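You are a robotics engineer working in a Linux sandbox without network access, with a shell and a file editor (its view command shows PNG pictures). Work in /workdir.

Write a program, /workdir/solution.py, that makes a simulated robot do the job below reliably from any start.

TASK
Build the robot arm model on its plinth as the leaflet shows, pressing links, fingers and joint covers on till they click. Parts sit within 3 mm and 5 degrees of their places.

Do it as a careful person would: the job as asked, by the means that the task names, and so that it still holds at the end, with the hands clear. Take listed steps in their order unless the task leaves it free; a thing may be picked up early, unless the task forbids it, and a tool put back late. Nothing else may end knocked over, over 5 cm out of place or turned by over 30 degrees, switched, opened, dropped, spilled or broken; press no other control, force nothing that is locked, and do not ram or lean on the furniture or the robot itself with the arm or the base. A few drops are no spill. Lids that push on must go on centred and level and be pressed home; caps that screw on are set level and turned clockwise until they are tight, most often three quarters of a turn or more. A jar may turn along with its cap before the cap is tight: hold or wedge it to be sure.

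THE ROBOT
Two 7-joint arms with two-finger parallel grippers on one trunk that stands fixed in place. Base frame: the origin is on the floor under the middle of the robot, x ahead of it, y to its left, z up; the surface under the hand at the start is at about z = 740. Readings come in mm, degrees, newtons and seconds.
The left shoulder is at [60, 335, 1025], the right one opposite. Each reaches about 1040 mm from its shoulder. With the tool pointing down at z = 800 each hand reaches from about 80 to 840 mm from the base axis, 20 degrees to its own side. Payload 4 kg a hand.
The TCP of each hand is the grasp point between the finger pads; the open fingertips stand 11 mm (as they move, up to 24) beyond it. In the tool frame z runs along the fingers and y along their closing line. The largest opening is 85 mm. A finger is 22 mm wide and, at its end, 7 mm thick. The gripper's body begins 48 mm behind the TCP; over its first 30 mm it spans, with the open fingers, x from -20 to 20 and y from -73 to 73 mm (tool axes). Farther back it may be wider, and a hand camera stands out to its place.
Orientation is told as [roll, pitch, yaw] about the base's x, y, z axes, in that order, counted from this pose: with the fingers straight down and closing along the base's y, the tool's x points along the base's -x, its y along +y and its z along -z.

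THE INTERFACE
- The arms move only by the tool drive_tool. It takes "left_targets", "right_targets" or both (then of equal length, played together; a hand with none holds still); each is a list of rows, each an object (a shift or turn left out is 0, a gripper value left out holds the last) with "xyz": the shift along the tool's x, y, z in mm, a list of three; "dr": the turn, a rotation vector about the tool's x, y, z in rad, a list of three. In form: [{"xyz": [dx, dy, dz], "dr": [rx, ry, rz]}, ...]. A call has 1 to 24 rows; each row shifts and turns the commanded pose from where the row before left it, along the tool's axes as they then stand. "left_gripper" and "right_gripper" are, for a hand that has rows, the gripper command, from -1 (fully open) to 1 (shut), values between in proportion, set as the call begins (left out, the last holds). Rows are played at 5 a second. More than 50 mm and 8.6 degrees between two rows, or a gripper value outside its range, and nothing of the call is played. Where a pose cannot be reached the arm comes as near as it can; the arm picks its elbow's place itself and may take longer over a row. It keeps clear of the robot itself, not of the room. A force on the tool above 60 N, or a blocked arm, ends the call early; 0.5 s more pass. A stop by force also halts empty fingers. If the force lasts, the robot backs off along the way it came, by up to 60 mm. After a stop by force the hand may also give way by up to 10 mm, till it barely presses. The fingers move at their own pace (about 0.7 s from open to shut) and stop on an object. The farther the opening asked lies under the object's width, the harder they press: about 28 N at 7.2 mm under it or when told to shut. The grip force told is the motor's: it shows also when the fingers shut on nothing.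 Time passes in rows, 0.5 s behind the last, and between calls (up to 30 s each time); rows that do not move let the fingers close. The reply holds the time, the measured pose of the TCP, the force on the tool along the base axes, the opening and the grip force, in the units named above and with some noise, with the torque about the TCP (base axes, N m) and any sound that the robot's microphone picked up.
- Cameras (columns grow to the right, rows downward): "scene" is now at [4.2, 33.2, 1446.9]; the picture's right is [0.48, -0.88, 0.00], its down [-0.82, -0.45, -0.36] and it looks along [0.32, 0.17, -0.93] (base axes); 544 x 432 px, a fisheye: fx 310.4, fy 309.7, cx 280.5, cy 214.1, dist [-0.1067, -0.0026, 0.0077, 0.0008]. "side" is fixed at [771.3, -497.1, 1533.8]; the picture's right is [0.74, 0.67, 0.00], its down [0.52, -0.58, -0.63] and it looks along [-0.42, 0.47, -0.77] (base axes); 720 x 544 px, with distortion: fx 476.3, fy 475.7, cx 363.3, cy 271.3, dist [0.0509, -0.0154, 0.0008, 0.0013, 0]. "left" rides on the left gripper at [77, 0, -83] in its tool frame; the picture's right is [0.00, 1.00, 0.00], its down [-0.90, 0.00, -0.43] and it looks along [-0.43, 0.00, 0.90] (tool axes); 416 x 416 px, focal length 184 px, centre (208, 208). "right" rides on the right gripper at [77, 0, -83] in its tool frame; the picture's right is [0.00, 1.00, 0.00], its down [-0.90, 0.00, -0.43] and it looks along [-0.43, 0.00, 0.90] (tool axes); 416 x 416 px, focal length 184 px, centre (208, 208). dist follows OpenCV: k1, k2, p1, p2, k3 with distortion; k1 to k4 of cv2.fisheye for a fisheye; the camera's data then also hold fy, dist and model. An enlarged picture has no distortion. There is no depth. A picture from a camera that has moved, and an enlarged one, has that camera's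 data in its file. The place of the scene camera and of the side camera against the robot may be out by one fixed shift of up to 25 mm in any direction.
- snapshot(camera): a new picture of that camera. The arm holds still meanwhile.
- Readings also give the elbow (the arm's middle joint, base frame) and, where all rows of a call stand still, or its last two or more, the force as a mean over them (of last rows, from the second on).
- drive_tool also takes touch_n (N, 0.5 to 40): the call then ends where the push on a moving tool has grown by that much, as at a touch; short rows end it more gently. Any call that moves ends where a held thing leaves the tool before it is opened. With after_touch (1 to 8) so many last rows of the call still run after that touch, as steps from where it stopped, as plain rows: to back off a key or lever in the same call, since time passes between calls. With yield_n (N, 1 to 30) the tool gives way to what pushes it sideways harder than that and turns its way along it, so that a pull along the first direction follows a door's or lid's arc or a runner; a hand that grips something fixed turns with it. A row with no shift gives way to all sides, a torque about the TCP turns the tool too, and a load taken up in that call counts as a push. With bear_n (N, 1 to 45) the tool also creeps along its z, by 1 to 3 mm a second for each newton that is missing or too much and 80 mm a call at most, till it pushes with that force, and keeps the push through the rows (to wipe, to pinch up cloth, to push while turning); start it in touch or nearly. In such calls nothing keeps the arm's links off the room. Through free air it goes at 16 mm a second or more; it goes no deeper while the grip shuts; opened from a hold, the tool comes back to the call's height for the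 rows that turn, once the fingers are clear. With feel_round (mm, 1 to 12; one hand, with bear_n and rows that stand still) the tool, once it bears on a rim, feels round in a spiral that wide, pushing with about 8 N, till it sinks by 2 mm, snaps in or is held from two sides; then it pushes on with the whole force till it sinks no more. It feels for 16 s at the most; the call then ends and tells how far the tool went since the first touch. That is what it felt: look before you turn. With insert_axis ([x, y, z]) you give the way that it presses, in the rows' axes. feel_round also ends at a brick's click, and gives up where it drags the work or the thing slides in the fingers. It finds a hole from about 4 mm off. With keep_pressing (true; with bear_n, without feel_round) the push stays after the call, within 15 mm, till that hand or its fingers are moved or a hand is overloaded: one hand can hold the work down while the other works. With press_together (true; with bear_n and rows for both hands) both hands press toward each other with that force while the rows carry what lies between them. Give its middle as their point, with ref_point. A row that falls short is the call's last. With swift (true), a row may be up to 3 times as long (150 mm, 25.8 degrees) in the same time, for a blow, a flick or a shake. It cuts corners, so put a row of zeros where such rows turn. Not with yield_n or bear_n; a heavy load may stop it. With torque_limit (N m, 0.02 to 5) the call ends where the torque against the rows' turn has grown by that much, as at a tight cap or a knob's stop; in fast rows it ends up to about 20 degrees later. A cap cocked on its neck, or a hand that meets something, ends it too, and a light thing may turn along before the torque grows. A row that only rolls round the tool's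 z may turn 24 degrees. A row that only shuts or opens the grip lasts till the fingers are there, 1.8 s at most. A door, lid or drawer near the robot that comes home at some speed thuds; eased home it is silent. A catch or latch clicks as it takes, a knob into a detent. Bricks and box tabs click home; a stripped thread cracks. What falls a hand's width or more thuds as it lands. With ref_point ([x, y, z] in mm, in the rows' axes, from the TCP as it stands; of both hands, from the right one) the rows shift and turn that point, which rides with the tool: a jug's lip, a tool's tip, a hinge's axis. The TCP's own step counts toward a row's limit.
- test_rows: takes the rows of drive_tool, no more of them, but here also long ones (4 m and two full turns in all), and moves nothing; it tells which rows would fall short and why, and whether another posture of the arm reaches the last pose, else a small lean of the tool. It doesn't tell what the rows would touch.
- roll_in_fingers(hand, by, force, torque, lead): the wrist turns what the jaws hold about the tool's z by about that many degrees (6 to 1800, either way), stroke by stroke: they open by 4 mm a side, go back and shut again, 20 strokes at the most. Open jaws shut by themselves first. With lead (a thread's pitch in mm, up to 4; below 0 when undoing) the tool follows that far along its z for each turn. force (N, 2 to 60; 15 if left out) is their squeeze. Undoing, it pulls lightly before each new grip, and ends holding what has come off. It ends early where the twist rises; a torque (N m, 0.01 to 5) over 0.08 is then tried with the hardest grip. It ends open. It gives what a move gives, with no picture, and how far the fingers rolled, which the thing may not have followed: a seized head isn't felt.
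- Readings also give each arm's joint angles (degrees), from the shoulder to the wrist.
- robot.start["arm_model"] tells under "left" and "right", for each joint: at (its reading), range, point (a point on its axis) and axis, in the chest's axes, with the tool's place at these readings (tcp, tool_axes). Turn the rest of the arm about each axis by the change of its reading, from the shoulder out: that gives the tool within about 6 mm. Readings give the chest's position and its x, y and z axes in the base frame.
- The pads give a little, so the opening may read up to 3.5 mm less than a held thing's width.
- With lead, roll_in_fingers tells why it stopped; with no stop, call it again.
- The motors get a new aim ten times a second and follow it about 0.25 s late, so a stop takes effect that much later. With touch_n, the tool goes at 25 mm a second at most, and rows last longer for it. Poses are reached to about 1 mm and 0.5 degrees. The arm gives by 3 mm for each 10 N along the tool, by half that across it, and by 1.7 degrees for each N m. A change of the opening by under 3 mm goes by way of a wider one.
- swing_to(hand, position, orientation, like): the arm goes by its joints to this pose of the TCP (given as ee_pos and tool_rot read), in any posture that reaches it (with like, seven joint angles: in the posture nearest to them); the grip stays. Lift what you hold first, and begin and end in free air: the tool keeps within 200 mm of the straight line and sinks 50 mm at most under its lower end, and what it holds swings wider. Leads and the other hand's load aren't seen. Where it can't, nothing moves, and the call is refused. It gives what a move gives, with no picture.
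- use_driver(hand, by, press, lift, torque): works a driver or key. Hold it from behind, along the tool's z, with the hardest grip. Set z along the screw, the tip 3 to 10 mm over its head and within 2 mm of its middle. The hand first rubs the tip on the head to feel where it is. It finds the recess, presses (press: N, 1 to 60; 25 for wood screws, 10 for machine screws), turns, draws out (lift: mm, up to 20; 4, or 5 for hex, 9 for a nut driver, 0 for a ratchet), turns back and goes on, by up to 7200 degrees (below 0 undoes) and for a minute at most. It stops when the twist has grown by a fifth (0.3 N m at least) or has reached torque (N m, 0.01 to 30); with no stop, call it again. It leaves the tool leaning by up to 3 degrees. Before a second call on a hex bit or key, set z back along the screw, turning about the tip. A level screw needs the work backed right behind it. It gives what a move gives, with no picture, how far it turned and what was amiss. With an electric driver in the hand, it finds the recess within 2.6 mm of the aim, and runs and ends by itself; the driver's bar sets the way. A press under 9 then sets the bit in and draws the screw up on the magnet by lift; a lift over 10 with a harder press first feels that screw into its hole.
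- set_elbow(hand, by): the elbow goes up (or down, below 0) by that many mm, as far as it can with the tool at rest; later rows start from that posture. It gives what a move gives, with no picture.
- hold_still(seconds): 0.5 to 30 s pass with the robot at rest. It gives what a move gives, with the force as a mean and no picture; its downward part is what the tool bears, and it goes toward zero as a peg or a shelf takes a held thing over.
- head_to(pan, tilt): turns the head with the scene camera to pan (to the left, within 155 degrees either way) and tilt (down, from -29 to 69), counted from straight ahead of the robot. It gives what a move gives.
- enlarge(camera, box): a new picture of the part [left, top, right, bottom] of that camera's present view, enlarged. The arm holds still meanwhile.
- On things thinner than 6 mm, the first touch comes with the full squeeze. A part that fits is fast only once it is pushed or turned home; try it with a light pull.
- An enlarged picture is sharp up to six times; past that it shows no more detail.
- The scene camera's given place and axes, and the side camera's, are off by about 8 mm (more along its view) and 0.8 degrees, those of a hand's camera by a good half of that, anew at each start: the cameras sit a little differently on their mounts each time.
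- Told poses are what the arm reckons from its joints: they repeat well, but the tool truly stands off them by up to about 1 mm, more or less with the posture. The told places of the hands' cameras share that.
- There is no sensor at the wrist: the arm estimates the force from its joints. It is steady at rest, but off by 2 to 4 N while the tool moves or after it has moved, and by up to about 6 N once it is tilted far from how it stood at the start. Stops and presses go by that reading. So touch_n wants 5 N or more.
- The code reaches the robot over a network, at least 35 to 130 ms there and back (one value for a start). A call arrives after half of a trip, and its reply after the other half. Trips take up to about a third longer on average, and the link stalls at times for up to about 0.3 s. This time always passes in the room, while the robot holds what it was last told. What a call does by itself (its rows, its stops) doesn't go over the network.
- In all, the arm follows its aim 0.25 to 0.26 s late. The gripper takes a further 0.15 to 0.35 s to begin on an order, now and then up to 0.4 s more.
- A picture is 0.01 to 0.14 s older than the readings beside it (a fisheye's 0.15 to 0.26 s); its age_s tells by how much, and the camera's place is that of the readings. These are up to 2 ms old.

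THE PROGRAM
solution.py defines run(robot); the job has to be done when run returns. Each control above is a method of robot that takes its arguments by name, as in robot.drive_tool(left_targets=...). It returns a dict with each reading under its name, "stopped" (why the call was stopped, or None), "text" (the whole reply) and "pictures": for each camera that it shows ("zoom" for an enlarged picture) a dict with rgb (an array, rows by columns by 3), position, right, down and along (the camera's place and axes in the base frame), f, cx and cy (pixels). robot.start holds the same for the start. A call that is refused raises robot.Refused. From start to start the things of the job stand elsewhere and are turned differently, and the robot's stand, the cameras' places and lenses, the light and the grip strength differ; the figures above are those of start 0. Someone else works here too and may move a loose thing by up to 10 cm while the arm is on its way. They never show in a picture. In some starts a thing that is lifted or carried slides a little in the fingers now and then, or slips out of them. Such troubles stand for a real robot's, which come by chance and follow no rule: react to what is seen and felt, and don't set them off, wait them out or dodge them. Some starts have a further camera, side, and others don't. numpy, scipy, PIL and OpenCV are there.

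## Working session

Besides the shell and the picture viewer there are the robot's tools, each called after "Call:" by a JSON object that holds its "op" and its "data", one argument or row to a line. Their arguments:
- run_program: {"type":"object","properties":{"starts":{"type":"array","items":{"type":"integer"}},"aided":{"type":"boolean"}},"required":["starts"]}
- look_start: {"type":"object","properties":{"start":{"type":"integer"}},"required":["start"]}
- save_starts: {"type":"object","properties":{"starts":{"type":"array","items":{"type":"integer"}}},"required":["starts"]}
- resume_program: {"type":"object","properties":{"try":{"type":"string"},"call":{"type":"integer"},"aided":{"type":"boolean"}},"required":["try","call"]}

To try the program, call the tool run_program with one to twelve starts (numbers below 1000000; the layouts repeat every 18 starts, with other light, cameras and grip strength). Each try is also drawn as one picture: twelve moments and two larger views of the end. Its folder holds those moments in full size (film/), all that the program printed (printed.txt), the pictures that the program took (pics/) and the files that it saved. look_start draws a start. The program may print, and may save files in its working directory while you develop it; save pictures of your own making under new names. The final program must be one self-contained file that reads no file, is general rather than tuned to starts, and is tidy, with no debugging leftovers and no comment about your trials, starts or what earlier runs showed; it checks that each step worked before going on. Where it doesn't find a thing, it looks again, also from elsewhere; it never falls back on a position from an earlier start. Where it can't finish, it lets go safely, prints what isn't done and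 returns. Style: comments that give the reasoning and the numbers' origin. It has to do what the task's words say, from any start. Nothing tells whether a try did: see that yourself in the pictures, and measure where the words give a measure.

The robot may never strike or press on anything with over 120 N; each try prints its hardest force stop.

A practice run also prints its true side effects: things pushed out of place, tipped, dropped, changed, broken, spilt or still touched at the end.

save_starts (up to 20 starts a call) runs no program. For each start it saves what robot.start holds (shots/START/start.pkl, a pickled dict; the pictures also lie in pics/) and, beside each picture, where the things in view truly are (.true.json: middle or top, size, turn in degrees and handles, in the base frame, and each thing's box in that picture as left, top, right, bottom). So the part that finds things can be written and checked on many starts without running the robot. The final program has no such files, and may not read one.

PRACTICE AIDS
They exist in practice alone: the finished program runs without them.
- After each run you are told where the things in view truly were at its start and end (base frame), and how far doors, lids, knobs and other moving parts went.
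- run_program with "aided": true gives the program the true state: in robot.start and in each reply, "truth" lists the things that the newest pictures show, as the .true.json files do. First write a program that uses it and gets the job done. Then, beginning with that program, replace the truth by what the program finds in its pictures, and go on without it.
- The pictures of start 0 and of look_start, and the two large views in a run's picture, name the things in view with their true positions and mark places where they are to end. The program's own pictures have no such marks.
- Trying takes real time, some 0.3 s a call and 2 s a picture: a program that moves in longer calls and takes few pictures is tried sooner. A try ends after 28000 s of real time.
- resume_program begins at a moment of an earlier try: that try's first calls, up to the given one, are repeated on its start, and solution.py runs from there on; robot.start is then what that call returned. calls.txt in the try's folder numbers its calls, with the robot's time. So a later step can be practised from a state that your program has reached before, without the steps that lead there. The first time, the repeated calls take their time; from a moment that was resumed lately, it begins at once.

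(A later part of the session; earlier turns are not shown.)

Call:
{"op": "run_program", "data": {
  "starts": [0]
}}

```text
start 0: the program ran to its end; ended at 9 s after 14 calls; force stops 0; side effects: none; picture: runs/002_start0/film.png
truly, at the start (base frame, mm): model plinth middle [476.0, 7.0, 753.0], turned -89.0 degrees; shoulder post middle [599.0, -57.0, 755.0], turned 15.0 degrees; upper arm link middle [349.0, 302.0, 753.0], turned -47.0 degrees; forearm link middle [330.0, 85.0, 752.0], turned -136.0 degrees; gripper body middle [302.0, -147.0, 751.0], turned 51.0 degrees; gripper finger middle [690.0, -250.0, 746.0], turned -21.0 degrees; gripper finger middle [346.0, -299.0, 746.0], turned -86.0 degrees; large joint cover middle [250.0, -321.0, 746.0], turned 21.0 degrees; medium joint cover middle [457.0, -121.0, 746.0], turned 99.0 degrees; small joint cover middle [481.0, -234.0, 746.0], turned -62.0 degrees; robot model leaflet middle [765.0, 7.0, 873.0], turned -92.0 degrees
truly, at the end (base frame, mm): model plinth middle [476.0, 7.0, 753.0], turned -89.0 degrees; shoulder post middle [599.0, -57.0, 755.0], turned 15.0 degrees; upper arm link middle [349.0, 302.0, 753.0], turned -47.0 degrees; forearm link middle [330.0, 85.0, 752.0], turned -136.0 degrees; gripper body middle [302.0, -147.0, 751.0], turned 51.0 degrees; gripper finger middle [690.0, -250.0, 746.0], turned -21.0 degrees; gripper finger middle [346.0, -299.0, 746.0], turned -86.0 degrees; large joint cover middle [250.0, -321.0, 746.0], turned 21.0 degrees; medium joint cover middle [457.0, -121.0, 746.0], turned 99.0 degrees; small joint cover middle [481.0, -234.0, 746.0], turned -62.0 degrees; orange t-shirt middle [453.0, -516.0, 756.0], its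 own corners (two of the hem, then the upper outer ends) [[313.0, -607.0, 742.0], [425.0, -479.0, 741.0], [474.0, -484.0, 745.0], [256.0, -537.0, 749.0]], the middle of its top edge [442.0, -410.0, 743.0], 33% lying open
95, -0.0041, -0.4939]), 'f': 479.0, 'cx': 436.8, 'cy': 150.8, 'age_s': 0.037, 'rgb': (416, 416, 3)}
2.60 times; it has an f, cx and cy of its own {'position': array([ 448.9,   10.6, 1023.2]), 'right': array([ 0.0048,  1.    , -0.    ]), 'down': array([ 0.4939, -0.0023,  0.8695]), 'along': array([ 0.8695, -0.0041, -0.4939]), 'f': 479.0, 'cx': 202.8, 'cy': 150.8, 'age_s': 0.044, 'rgb': (416, 416, 3)}
2.60 times; it has an f, cx and cy of its own {'position': array([ 449. ,   10.6, 1023.2]), 'right': array([ 0.0047,  1.    , -0.    ]), 'down': array([ 0.4939, -0.0023,  0.8695]), 'along': array([ 0.8695, -0.0041, -0.4939]), 'f': 479.0, 'cx': -31.2, 'cy': 150.8, 'age_s': 0.052, 'rgb': (416, 416, 3)}
time: 7.1
left_ee_pos: [400.3, 350.0, 1078.7]
left_tool_rot: [0.0, -0.5, -0.2]
left_force: [1.6, -1.2, -1.4]
left_ft_torque: [0.35, 0.18, 0.01]
left_grip_width: 85.1
left_gripper_force: 0.1
left_joint angles: [-52.9, 8.9, -56.8, 95.0, 7.6, 79.7, 175.3]
left_elbow: [89.9, 382.9, 1440.9]
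right_ee_pos: [399.4, -350.0, 1079.6]
right_tool_rot: [0.1, 0.0, 0.0]
right_force: [-1.7, -0.6, 0.6]
right_ft_torque: [0.06, -0.29, -0.29]
right_grip_width: 85.1
right_gripper_force: 0.1
right_joint angles: [-65.8, 20.0, -83.3, 94.4, 19.9, 83.5, 160.6]
right_elbow: [106.9, -460.0, 1421.8]
left joints allow a turn about the tool's z of: [0.0, -350.0]
chest position: [0.1, 0.1, 1024.7]
chest axes: [[1.0, 0.0, 0.0], [0.0, 1.0, 0.0], [0.0, 0.0, 1.0]]
head pan, tilt: [28.8, 68.8]
[]
time: 8.6
left_ee_pos: [400.4, 350.1, 1078.6]
left_tool_rot: [0.1, -0.4, -0.2]
left_force: [0.4, -1.0, -1.6]
left_ft_torque: [0.29, -0.01, -0.06]
left_grip_width: 85.1
left_gripper_force: 0.0
left_joint angles: [-52.6, 9.0, -56.6, 95.0, 7.7, 79.8, 175.2]
left_elbow: [89.9, 382.9, 1440.9]
right_ee_pos: [399.3, -349.8, 1079.7]
right_tool_rot: [0.1, 0.0, 0.0]
right_force: [-1.7, -0.1, 0.6]
right_ft_torque: [-0.03, -0.29, -0.31]
right_grip_width: 85.1
right_gripper_force: 0.0
right_joint angles: [-65.8, 19.9, -83.3, 94.4, 19.9, 83.5, 160.6]
right_elbow: [106.0, -460.0, 1422.0]
chest position: [0.1, 0.1, 1024.7]
chest axes: [[1.0, 0.0, 0.0], [0.0, 1.0, 0.0], [0.0, 0.0, 1.0]]
head pan, tilt: [0.0, 40.1]
2.83 times; it has an f, cx and cy of its own {'position': array([  56.1,    0. , 1493.2]), 'right': array([ 6.e-04, -1.e+00,  0.e+00]), 'down': array([-6.434e-01, -4.000e-04, -7.656e-01]), 'along': array([ 7.656e-01,  4.000e-04, -6.434e-01]), 'f': 877.1, 'cx': 273.4, 'cy': 252.9, 'age_s': 0.16, 'rgb': (544, 544, 3)}
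```

```bash
cd /workdir/runs/002_start0; ls -R . | head -60; cat calls.txt; head -70 printed.txt
```

```text
.:
calls.txt
film
film.png
pics
printed.txt
solution.py

./film:
00_0s.png
01_0s.png
02_7s.png
03_7s.png
04_7s.png
05_7s.png
06_9s.png
07_9s.png
08_9s.png
09_9s.png
10_9s.png
11_9s.png

./pics:
000_left.json
000_left.png
000_right.json
000_right.png
000_scene.json
000_scene.png
000_side.json
000_side.png
003_left.json
003_left.png
004_zoom.json
004_zoom.png
005_zoom.json
005_zoom.png
006_zoom.json
006_zoom.png
007_zoom.json
007_zoom.png
008_zoom.json
008_zoom.png
009_zoom.json
009_zoom.png
010_zoom.json
010_zoom.png
014_scene.json
014_scene.png
015_zoom.json
015_zoom.png
1 1.4 s drive_tool
2 3.1 s drive_tool
3 3.2 s snapshot
4 3.4 s enlarge
5 3.5 s enlarge
6 3.6 s enlarge
7 3.8 s enlarge
8 3.9 s enlarge
9 4.1 s enlarge
10 4.2 s enlarge
11 7.1 s drive_tool
12 8.6 s head_to
13 8.7 s snapshot
14 8.9 s enlarge
time: 1.4
left_ee_pos: [515.3, 172.9, 1005.3]
left_tool_rot: [0.0, 0.0, 0.1]
left_force: [0.3, 0.3, 0.5]
left_ft_torque: [-0.03, 0.06, -0.02]
left_grip_width: 85.1
left_gripper_force: 0.1
left_joint angles: [-5.2, 30.8, -40.0, 80.2, 19.8, 76.1, 144.4]
left_elbow: [270.1, 356.0, 1388.0]
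right_ee_pos: [399.0, -350.5, 1079.9]
right_tool_rot: [0.3, -0.1, 0.0]
right_force: [-1.5, 1.3, 0.0]
right_ft_torque: [-0.35, -0.15, -0.11]
right_grip_width: 85.1
right_gripper_force: 0.1
right_joint angles: [-66.2, 20.0, -83.5, 94.5, 19.8, 83.4, 160.9]
right_elbow: [106.0, -461.0, 1422.1]
right joints allow a turn about the tool's z of: [350.0, -60.0]
chest position: [0.1, 0.2, 1024.7]
chest axes: [[1.0, 0.0, 0.0], [0.0, 1.0, -0.0001], [0.0, 0.0001, 1.0]]
head pan, tilt: [28.8, 68.8]
[]
time: 3.1
left_ee_pos: [559.2, 9.3, 999.9]
left_tool_rot: [0.0, -34.7, -0.1]
left_force: [1.0, 0.8, 1.0]
left_ft_torque: [0.18, 0.34, 0.07]
left_grip_width: 85.1
left_gripper_force: 0.1
left_joint angles: [29.4, 27.2, -22.5, 92.9, 50.4, 47.7, 102.0]
left_elbow: [229.0, 242.0, 1399.9]
right_ee_pos: [399.3, -349.8, 1079.6]
right_tool_rot: [0.0, 0.0, 0.0]
right_force: [-1.6, -0.7, 0.7]
right_ft_torque: [0.11, -0.25, -0.09]
right_grip_width: 85.1
right_gripper_force: 0.0
right_joint angles: [-65.7, 20.0, -83.2, 94.4, 19.9, 83.5, 160.6]
right_elbow: [106.9, -460.0, 1421.8]
left joints allow a turn about the tool's z of: [80.0, -360.0]
chest position: [0.1, 0.1, 1024.7]
chest axes: [[1.0, 0.0, 0.0], [0.0, 1.0, 0.0], [0.0, 0.0, 1.0]]
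head pan, tilt: [28.8, 68.8]
[]
taken
1.00 times; it has an f, cx and cy of its own {'position': array([ 448.7,   10.1, 1023.5]), 'right': array([5.1e-03, 1.0e+00, 1.0e-04]), 'down': array([ 0.4939, -0.0025,  0.8695]), 'along': array([ 0.8695, -0.0044, -0.4939]), 'f': 184.2, 'cx': 208.0, 'cy': 208.0, 'age_s': 0.031, 'rgb': (416, 416, 3)}
2.60 times; it has an f, cx and cy of its own {'position': array([ 448.9,   10.5, 1023.4]), 'right': array([ 0.0047,  1.    , -0.    ]), 'down': array([ 0.4938, -0.0023,  0.8696]), 'along': array([ 0.8695, -0.004 , -0.4938]), 'f': 479.0, 'cx': 436.8, 'cy': 384.8, 'age_s': 0.038, 'rgb': (416, 416, 3)}
2.60 times; it has an f, cx and cy of its own {'position': array([ 449. ,   10.6, 1023.3]), 'right': array([ 0.0046,  1.    , -0.    ]), 'down': array([ 0.4938, -0.0023,  0.8695]), 'along': array([ 0.8695, -0.004 , -0.4938]), 'f': 479.0, 'cx': 202.8, 'cy': 384.8, 'age_s': 0.036, 'rgb': (416, 416, 3)}
2.60 times; it has an f, cx and cy of its own {'position': array([ 449. ,   10.6, 1023.2]), 'right': array([ 0.0047,  1.    , -0.    ]), 'down': array([ 0.4939, -0.0023,  0.8695]), 'along': array([ 0.8695, -0.0041, -0.4939]), 'f': 479.0, 'cx': -31.2, 'cy': 384.8, 'age_s': 0.03, 'rgb': (416, 416, 3)}
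2.60 times; it has an f, cx and cy of its own {'position': array([ 448.9,   10.6, 1023.2]), 'right': array([ 0.0048,  1.    , -0.    ]), 'down': array([ 0.4939, -0.0023,  0.8695]), 'along': array([ 0.8695, -0.0041, -0.4939]), 'f': 479.0, 'cx': 436.8, 'cy': 150.8, 'age_s': 0.037, 'rgb': (416, 416, 3)}
2.60 times; it has an f, cx and cy of its own {'position': array([ 448.9,   10.6, 1023.2]), 'right': array([ 0.0048,  1.    , -0.    ]), 'down': array([ 0.4939, -0.0023,  0.8695]), 'along': array([ 0.8695, -0.0041, -0.4939]), 'f': 479.0, 'cx': 202.8, 'cy': 150.8, 'age_s': 0.044, 'rgb': (416, 416, 3)}
2.60 times; it has an f, cx and cy of its own {'position': array([ 449. ,   10.6, 1023.2]), 'right': array([ 0.0047,  1.    , -0.    ]), 'down': array([ 0.4939, -0.0023,  0.8695]), 'along': array([ 0.8695, -0.0041, -0.4939]), 'f': 479.0, 'cx': -31.2, 'cy': 150.8, 'age_s': 0.052, 'rgb': (416, 416, 3)}
time: 7.1
left_ee_pos: [400.3, 350.0, 1078.7]
left_tool_rot: [0.0, -0.5, -0.2]
left_force: [1.6, -1.2, -1.4]
left_ft_torque: [0.35, 0.18, 0.01]
left_grip_width: 85.1
left_gripper_force: 0.1
left_joint angles: [-52.9, 8.9, -56.8, 95.0, 7.6, 79.7, 175.3]
left_elbow: [89.9, 382.9, 1440.9]
right_ee_pos: [399.4, -350.0, 1079.6]
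right_tool_rot: [0.1, 0.0, 0.0]
right_force: [-1.7, -0.6, 0.6]
right_ft_torque: [0.06, -0.29, -0.29]
right_grip_width: 85.1
right_gripper_force: 0.1
right_joint angles: [-65.8, 20.0, -83.3, 94.4, 19.9, 83.5, 160.6]
right_elbow: [106.9, -460.0, 1421.8]
left joints allow a turn about the tool's z of: [0.0, -350.0]
```

View /workdir/runs/002_start0/film.png

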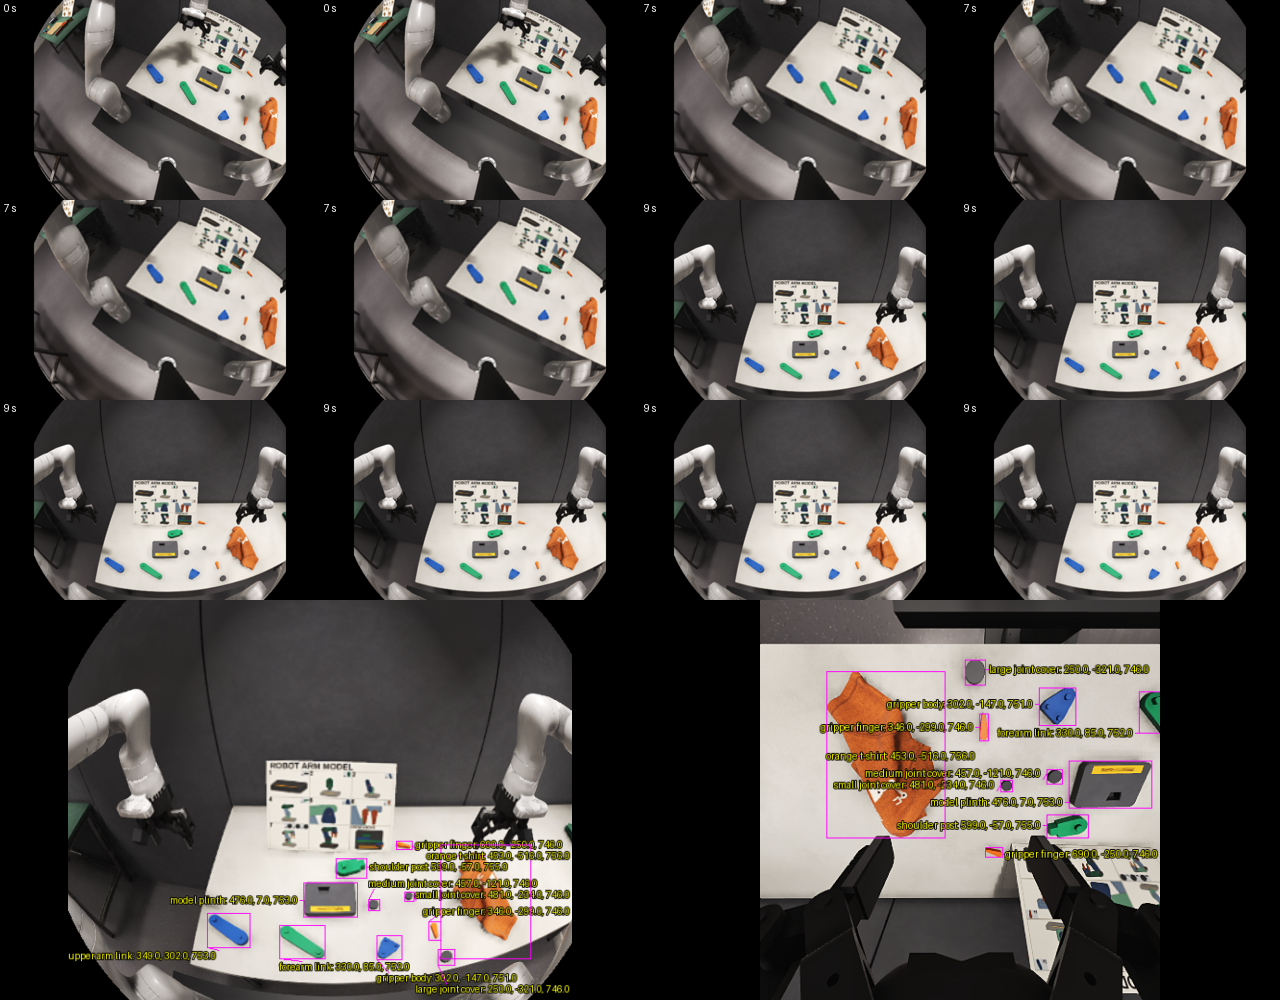

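```bash
cd /workdir; python3 -c "
import cv2,numpy as np
d='runs/002_start0/pics/'
ims=[cv2.imread(d+f'{i:03d}_zoom.png') for i in range(5,11)]
im=np.vstack([np.hstack(ims[:3]),np.hstack(ims[3:])])[::-1,::-1]
cv2.imwrite('tmp/a.png',im)
cv2.imwrite('tmp/b.png',cv2.resize(cv2.imread(d+'015_zoom.png'),None,fx=2,fy=2,interpolation=cv2.INTER_CUBIC))
"
```

```text
(no output)
```

View /workdir/tmp/a.png

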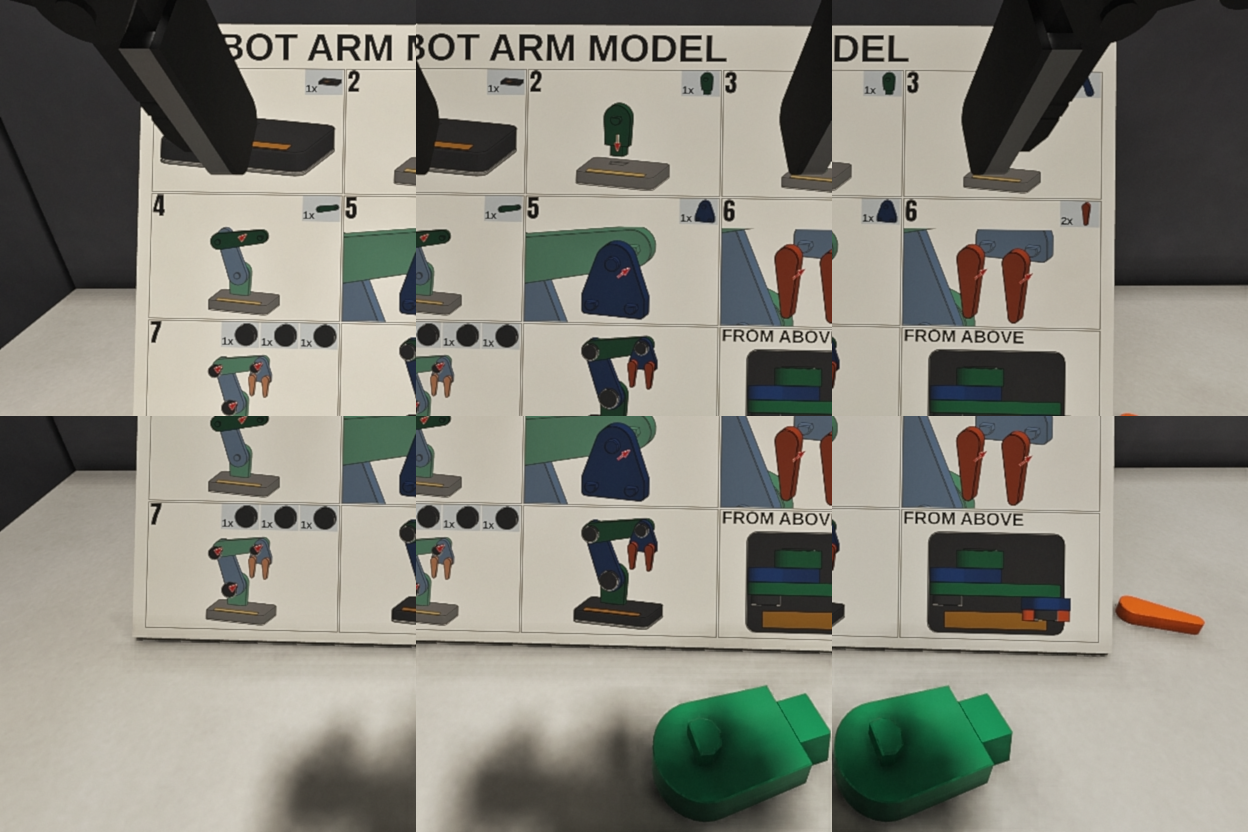

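View /workdir/tmp/b.png

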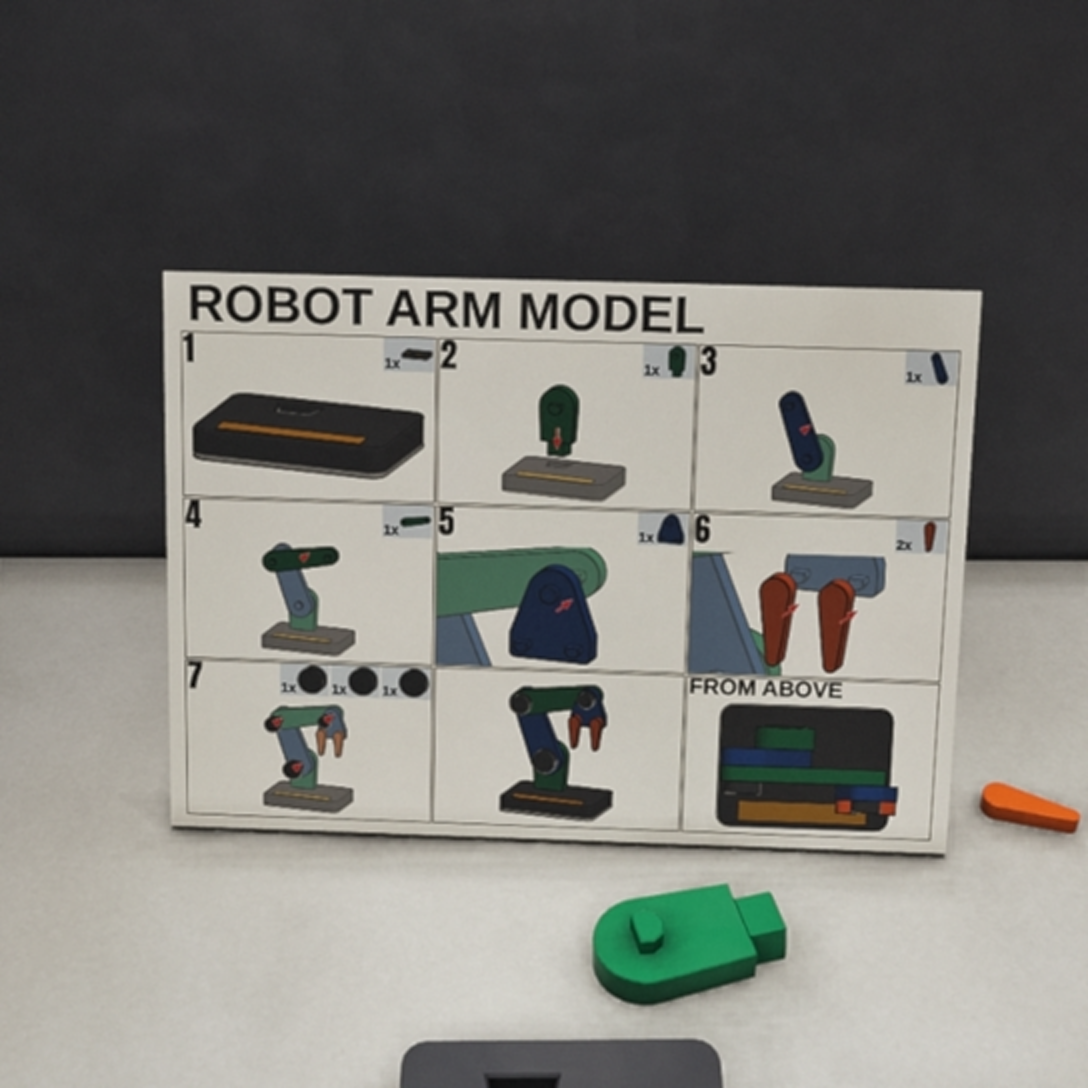

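```bash
cd /workdir; cat > devlib.py <<'EOF'
import numpy as np, cv2, pickle
from scipy.spatial.transform import Rotation as Rot
R0=np.diag([-1.,1,-1])
CAM=np.array([77.,0,-83])
def rot_of(rpy): return Rot.from_euler('xyz',rpy,degrees=True).as_matrix()@R0
def rpy_of(R): return Rot.from_matrix(R@R0).as_euler('xyz',degrees=True)
def Rz(a): return Rot.from_euler('z',a,degrees=True).as_matrix()
class B:
    def __init__(s,robot): s.r=robot; s.last=robot.start
    def pose(s,h): return np.array(s.last[h+'_ee_pos']),rot_of(s.last[h+'_tool_rot'])
    def rows(s,h,p,R,step=45,ang=8):
        p0,Ra=s.pose(h)
        rv=Rot.from_matrix(Ra.T@R).as_rotvec()
        n=int(max(1,np.ceil(np.linalg.norm(p-p0)/step),np.ceil(np.degrees(np.linalg.norm(rv))/ang)))
        out=[];Rc=Ra
        for i in range(n):
            out.append({'xyz':list(Rc.T@(p-p0)/n),'dr':list(rv/n)}); Rc=Rc@Rot.from_rotvec(rv/n).as_matrix()
        return out
    def show(s,h,tag=''):
        r=s.last
        extra=[l for l in r['text'].split('\n') if not l.startswith(('left_','right_','chest','head','time'))]
        print(tag,h,'t',r['time'],r[h+'_ee_pos'],r[h+'_tool_rot'],'F',r[h+'_force'],'T',r[h+'_ft_torque'],'w',r[h+'_grip_width'],r[h+'_gripper_force'],'q',[round(a) for a in r[h+'_joint angles']],r['stopped'],extra)
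    def go(s,h,p,R,grip=None,step=45,tag='',**k):
        rows=s.rows(h,np.array(p,float),R,step)
        if grip is not None: k[h+'_gripper']=grip
        for i in range(0,len(rows),24):
            s.last=s.r.drive_tool(**{h+'_targets':rows[i:i+24]},**k)
        s.show(h,tag)
    def grip(s,h,g,n=1):
        s.last=s.r.drive_tool(**{h+'_targets':[{'xyz':[0,0,0]}]*n,h+'_gripper':g}); s.show(h,'grip')
    def still(s,t=0.5): s.last=s.r.hold_still(seconds=t)
    def camto(s,h,c,R): s.go(h,np.array(c)-R@CAM,R); s.still()
    def zoom(s,cam,pt,half,name=None):
        if cam in('left','right'):
            p,R=s.pose(cam); c=p+R@CAM
            ax=np.array([[0,1,0],[-.9025,0,-.4306],[-.4306,0,.9025]])@R.T
            v=ax@(np.array(pt)-c); u=208+184.2*v[:2]/v[2]; hw=min(max(184.2*half/v[2],34.7),207)
            u=np.clip(u,hw,416-hw)
        r=s.r.enlarge(camera=cam,box=[float(u[0]-hw),float(u[1]-hw),float(u[0]+hw),float(u[1]+hw)])
        z=r['pictures']['zoom']
        if name: pickle.dump(z,open(name+'.pkl','wb'))
        return z
EOF
cat devlib.py > solution.py; cat >> solution.py <<'EOF'
def run(robot):
    b=B(robot)
    D=rot_of([0,25.5,0])
    b.go('left',[400,350,1080],rot_of([0,0,0]))
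    def ax(c,yaw,d): return np.array(c)+Rz(yaw)@np.array(d,float)
    for n,c,half in (('finger',[346,-299,752],32),('large',[250,-321,751],28),('body',[302,-147,755],42),('medium',[457,-121,751],28),('small',[481,-234,751],28),('post',[599,-57,760],56),('plinth',[476,7,766],95)):
        b.camto('right',[c[0],c[1],915],D)
        b.zoom('right',c,half,n)
        if n=='post': b.zoom('right',ax(c,15,[0,22,5]),28,'postpeg')
        if n=='plinth': b.zoom('right',[500,22,766],28,'plinthhole')
    b.go('right',[400,-350,1080],rot_of([0,0,0]))
    for n,c,half in (('upper',[349,302,758],80),('fore',[330,85,756],80)):
        b.camto('left',[c[0],c[1],915],D)
        b.zoom('left',c,half,n)
        for k,sg in enumerate((1,-1)):
            d=np.array([38,26,0]) if n=='upper' else np.array([47,25,0])
            b.camto('left',np.array([c[0],c[1],915])+sg*d,D)
            b.zoom('left',np.array(c)+sg*d,30,n+str(k))
    b.go('left',[520,10,1000],rot_of([0,0,0]),grip=1)
    b.go('left',[560,10,960],rot_of([0,-45,0]))
    b.still()
    for i,y in enumerate((130,0,-130)):
        b.camto('left',[480,y+10,1000],rot_of([0,-55,0]))
        for j,(x,z) in enumerate(((745,925),(715,850),(685,780))):
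            b.zoom('left',[x,y+10,z],70,f'leaf{j}{i}')
EOF
```

```text
(no output)
```

Call:
{"op": "run_program", "data": {
  "starts": [0]
}}

```text
start 0: the program ran to its end; ended at 58 s after 61 calls; force stops 0; side effects: none; picture: runs/003_start0/film.png
truly, at the start (base frame, mm): model plinth middle [476.0, 7.0, 753.0], turned -89.0 degrees; shoulder post middle [599.0, -57.0, 755.0], turned 15.0 degrees; upper arm link middle [349.0, 302.0, 753.0], turned -47.0 degrees; forearm link middle [330.0, 85.0, 752.0], turned -136.0 degrees; gripper body middle [302.0, -147.0, 751.0], turned 51.0 degrees; gripper finger middle [690.0, -250.0, 746.0], turned -21.0 degrees; gripper finger middle [346.0, -299.0, 746.0], turned -86.0 degrees; large joint cover middle [250.0, -321.0, 746.0], turned 21.0 degrees; medium joint cover middle [457.0, -121.0, 746.0], turned 99.0 degrees; small joint cover middle [481.0, -234.0, 746.0], turned -62.0 degrees; robot model leaflet middle [765.0, 7.0, 873.0], turned -92.0 degrees
truly, at the end (base frame, mm): model plinth middle [476.0, 7.0, 753.0], turned -89.0 degrees; shoulder post middle [599.0, -57.0, 755.0], turned 15.0 degrees; upper arm link middle [349.0, 302.0, 753.0], turned -47.0 degrees; forearm link middle [330.0, 85.0, 752.0], turned -136.0 degrees; gripper body middle [302.0, -147.0, 751.0], turned 51.0 degrees; gripper finger middle [690.0, -250.0, 746.0], turned -21.0 degrees; gripper finger middle [346.0, -299.0, 746.0], turned -86.0 degrees; large joint cover middle [250.0, -321.0, 746.0], turned 21.0 degrees; medium joint cover middle [457.0, -121.0, 746.0], turned 99.0 degrees; small joint cover middle [481.0, -234.0, 746.0], turned -62.0 degrees; robot model leaflet middle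 [765.0, 7.0, 873.0], turned -92.0 degrees; orange t-shirt middle [453.0, -516.0, 756.0], its own corners (two of the hem, then the upper outer ends) [[313.0, -607.0, 742.0], [425.0, -479.0, 741.0], [474.0, -484.0, 745.0], [256.0, -537.0, 749.0]], the middle of its top edge [442.0, -410.0, 743.0], 33% lying open
.0, -349.9, 1079.8] [0.0, -0.1, -0.1] F [-0.4, 0.5, -0.3] T [-0.21, 0.02, -0.23] w 85.1 0.0 q [-65, 18, -80, 95, 18, 83, 163] None ["right joints allow a turn about the tool's z of: [350.0, -60.0]"]
 left t 28.7 [382.9, 302.7, 806.1] [0.1, 25.5, 0.2] F [1.5, 0.4, 0.9] T [0.15, 0.05, 0.06] w 85.1 0.1 q [-22, 49, -40, 103, 26, 66, 149] None ["left joints allow a turn about the tool's z of: [70.0, -360.0]"]
 left t 31.0 [420.7, 328.0, 807.1] [-0.3, 25.7, -0.5] F [2.7, 0.2, -0.4] T [-0.09, 0.19, -0.05] w 85.1 0.0 q [-24, 52, -40, 95, 27, 72, 154] None ["left joints allow a turn about the tool's z of: [60.0, -360.0]"]
 left t 33.7 [344.9, 275.4, 806.6] [0.1, 25.3, 0.1] F [1.7, 1.9, -0.4] T [0.09, 0.25, 0.04] w 85.1 0.0 q [-20, 47, -42, 110, 25, 61, 144] None ["left joints allow a turn about the tool's z of: [80.0, -360.0]"]
 left t 36.6 [363.4, 84.4, 806.4] [0.2, 25.9, 0.2] F [3.5, 2.0, -1.0] T [-0.23, 0.6, 0.12] w 85.1 0.1 q [5, 54, -42, 93, 18, 66, 129] None ["left joints allow a turn about the tool's z of: [90.0, -360.0]"]
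 left t 38.9 [411.0, 109.7, 806.7] [0.1, 25.5, 0.1] F [1.9, 0.9, -0.8] T [-0.13, 0.2, 0.08] w 85.1 0.1 q [2, 56, -42, 87, 20, 71, 134] None ["left joints allow a turn about the tool's z of: [80.0, -360.0]"]
 left t 41.4 [315.9, 60.5, 807.0] [0.3, 25.6, 0.1] F [3.4, 1.5, -0.9] T [-0.01, 0.44, 0.07] w 85.1 0.1 q [8, 52, -44, 99, 18, 60, 124] None ["left joints allow a turn about the tool's z of: [100.0, -360.0]"]
 left t 44.9 [519.6, 9.2, 1000.7] [0.0, 0.2, -0.2] F [1.8, 0.7, 1.0] T [-0.01, 0.34, -0.08] w 0.0 20.5 q [16, 42, -42, 62, 27, 85, 128] None ["left joints allow a turn about the tool's z of: [60.0, -340.0]"]
 left t 47.1 [559.7, 10.1, 960.1] [-0.1, -45.4, -0.1] F [1.7, 1.3, 1.4] T [0.16, 0.24, 0.04] w 0.0 20.3 q [43, 28, -8, 106, 75, 38, 72] None ["left joints allow a turn about the tool's z of: [100.0, -360.0]"]
 left t 49.8 [591.6, 140.5, 1015.5] [-0.3, -54.8, 0.1] F [1.0, 0.5, 2.1] T [0.14, 0.1, -0.08] w 0.0 20.5 q [34, 17, 0, 120, 104, 28, 53] None ["left joints allow a turn about the tool's z of: [200.0, -230.0]"]
 left t 53.4 [593.0, 11.0, 1016.6] [0.0, -55.2, 0.3] F [-0.3, 2.7, 1.0] T [0.06, 0.02, -0.4] w 0.0 20.3 q [45, 27, -5, 104, 85, 41, 65] None ["left joints allow a turn about the tool's z of: [110.0, -240.0]"]
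 left t 56.2 [590.8, -120.2, 1014.4] [0.1, -54.8, -0.2] F [2.1, 2.2, 0.6] T [-0.02, 0.36, -0.19] w 0.0 20.4 q [53, 39, -9, 83, 74, 52, 76] None ["left joints allow a turn about the tool's z of: [100.0, -340.0]"]
```

```bash
cd /workdir; cat > mont.py <<'EOF'
import sys,pickle,cv2,numpy as np
def load(f):
    if f.endswith('.pkl'): return pickle.load(open(f,'rb'))['rgb'][...,::-1].copy()
    return cv2.imread(f)
def mont(fs,out,cols=3,size=416,gamma=1.0,flip=False):
    ims=[]
    for f in fs:
        im=load(f) if isinstance(f,str) else f
        if flip: im=im[::-1,::-1]
        s=size/max(im.shape[:2]); im=cv2.resize(im,None,fx=s,fy=s,interpolation=cv2.INTER_CUBIC if s>1 else cv2.INTER_AREA)
        im=(255*(im/255.)**gamma).astype(np.uint8)
        c=np.zeros((size,size,3),np.uint8); c[:im.shape[0],:im.shape[1]]=im[:size,:size]
        if isinstance(f,str): cv2.putText(c,f.split('/')[-1].split('.')[0],(3,14),0,0.5,(255,0,255),1)
        ims.append(c)
    while len(ims)%cols: ims.append(np.zeros_like(ims[0]))
    cv2.imwrite(out,np.vstack([np.hstack(ims[i:i+cols]) for i in range(0,len(ims),cols)]))
if __name__=='__main__':
    mont(sys.argv[5:],sys.argv[1],int(sys.argv[2]),int(sys.argv[3]),float(sys.argv[4]))
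EOF
ls runs/003_start0; d=runs/003_start0; python3 mont.py tmp/a.png 4 416 0.7 $d/{finger,large,body,medium,post,postpeg,plinth,plinthhole,upper,upper0,upper1,small,fore,fore0,fore1}.pkl
python3 -c "
from mont import *
mont([f'runs/003_start0/leaf{j}{i}.pkl' for j in range(3) for i in range(3)],'tmp/b.png',3,500,0.6,True)"
```

```text
body.pkl
calls.txt
film
film.png
finger.pkl
fore.pkl
fore0.pkl
fore1.pkl
large.pkl
leaf00.pkl
leaf01.pkl
leaf02.pkl
leaf10.pkl
leaf11.pkl
leaf12.pkl
leaf20.pkl
leaf21.pkl
leaf22.pkl
medium.pkl
pics
plinth.pkl
plinthhole.pkl
post.pkl
postpeg.pkl
printed.txt
small.pkl
solution.py
upper.pkl
upper0.pkl
upper1.pkl
```

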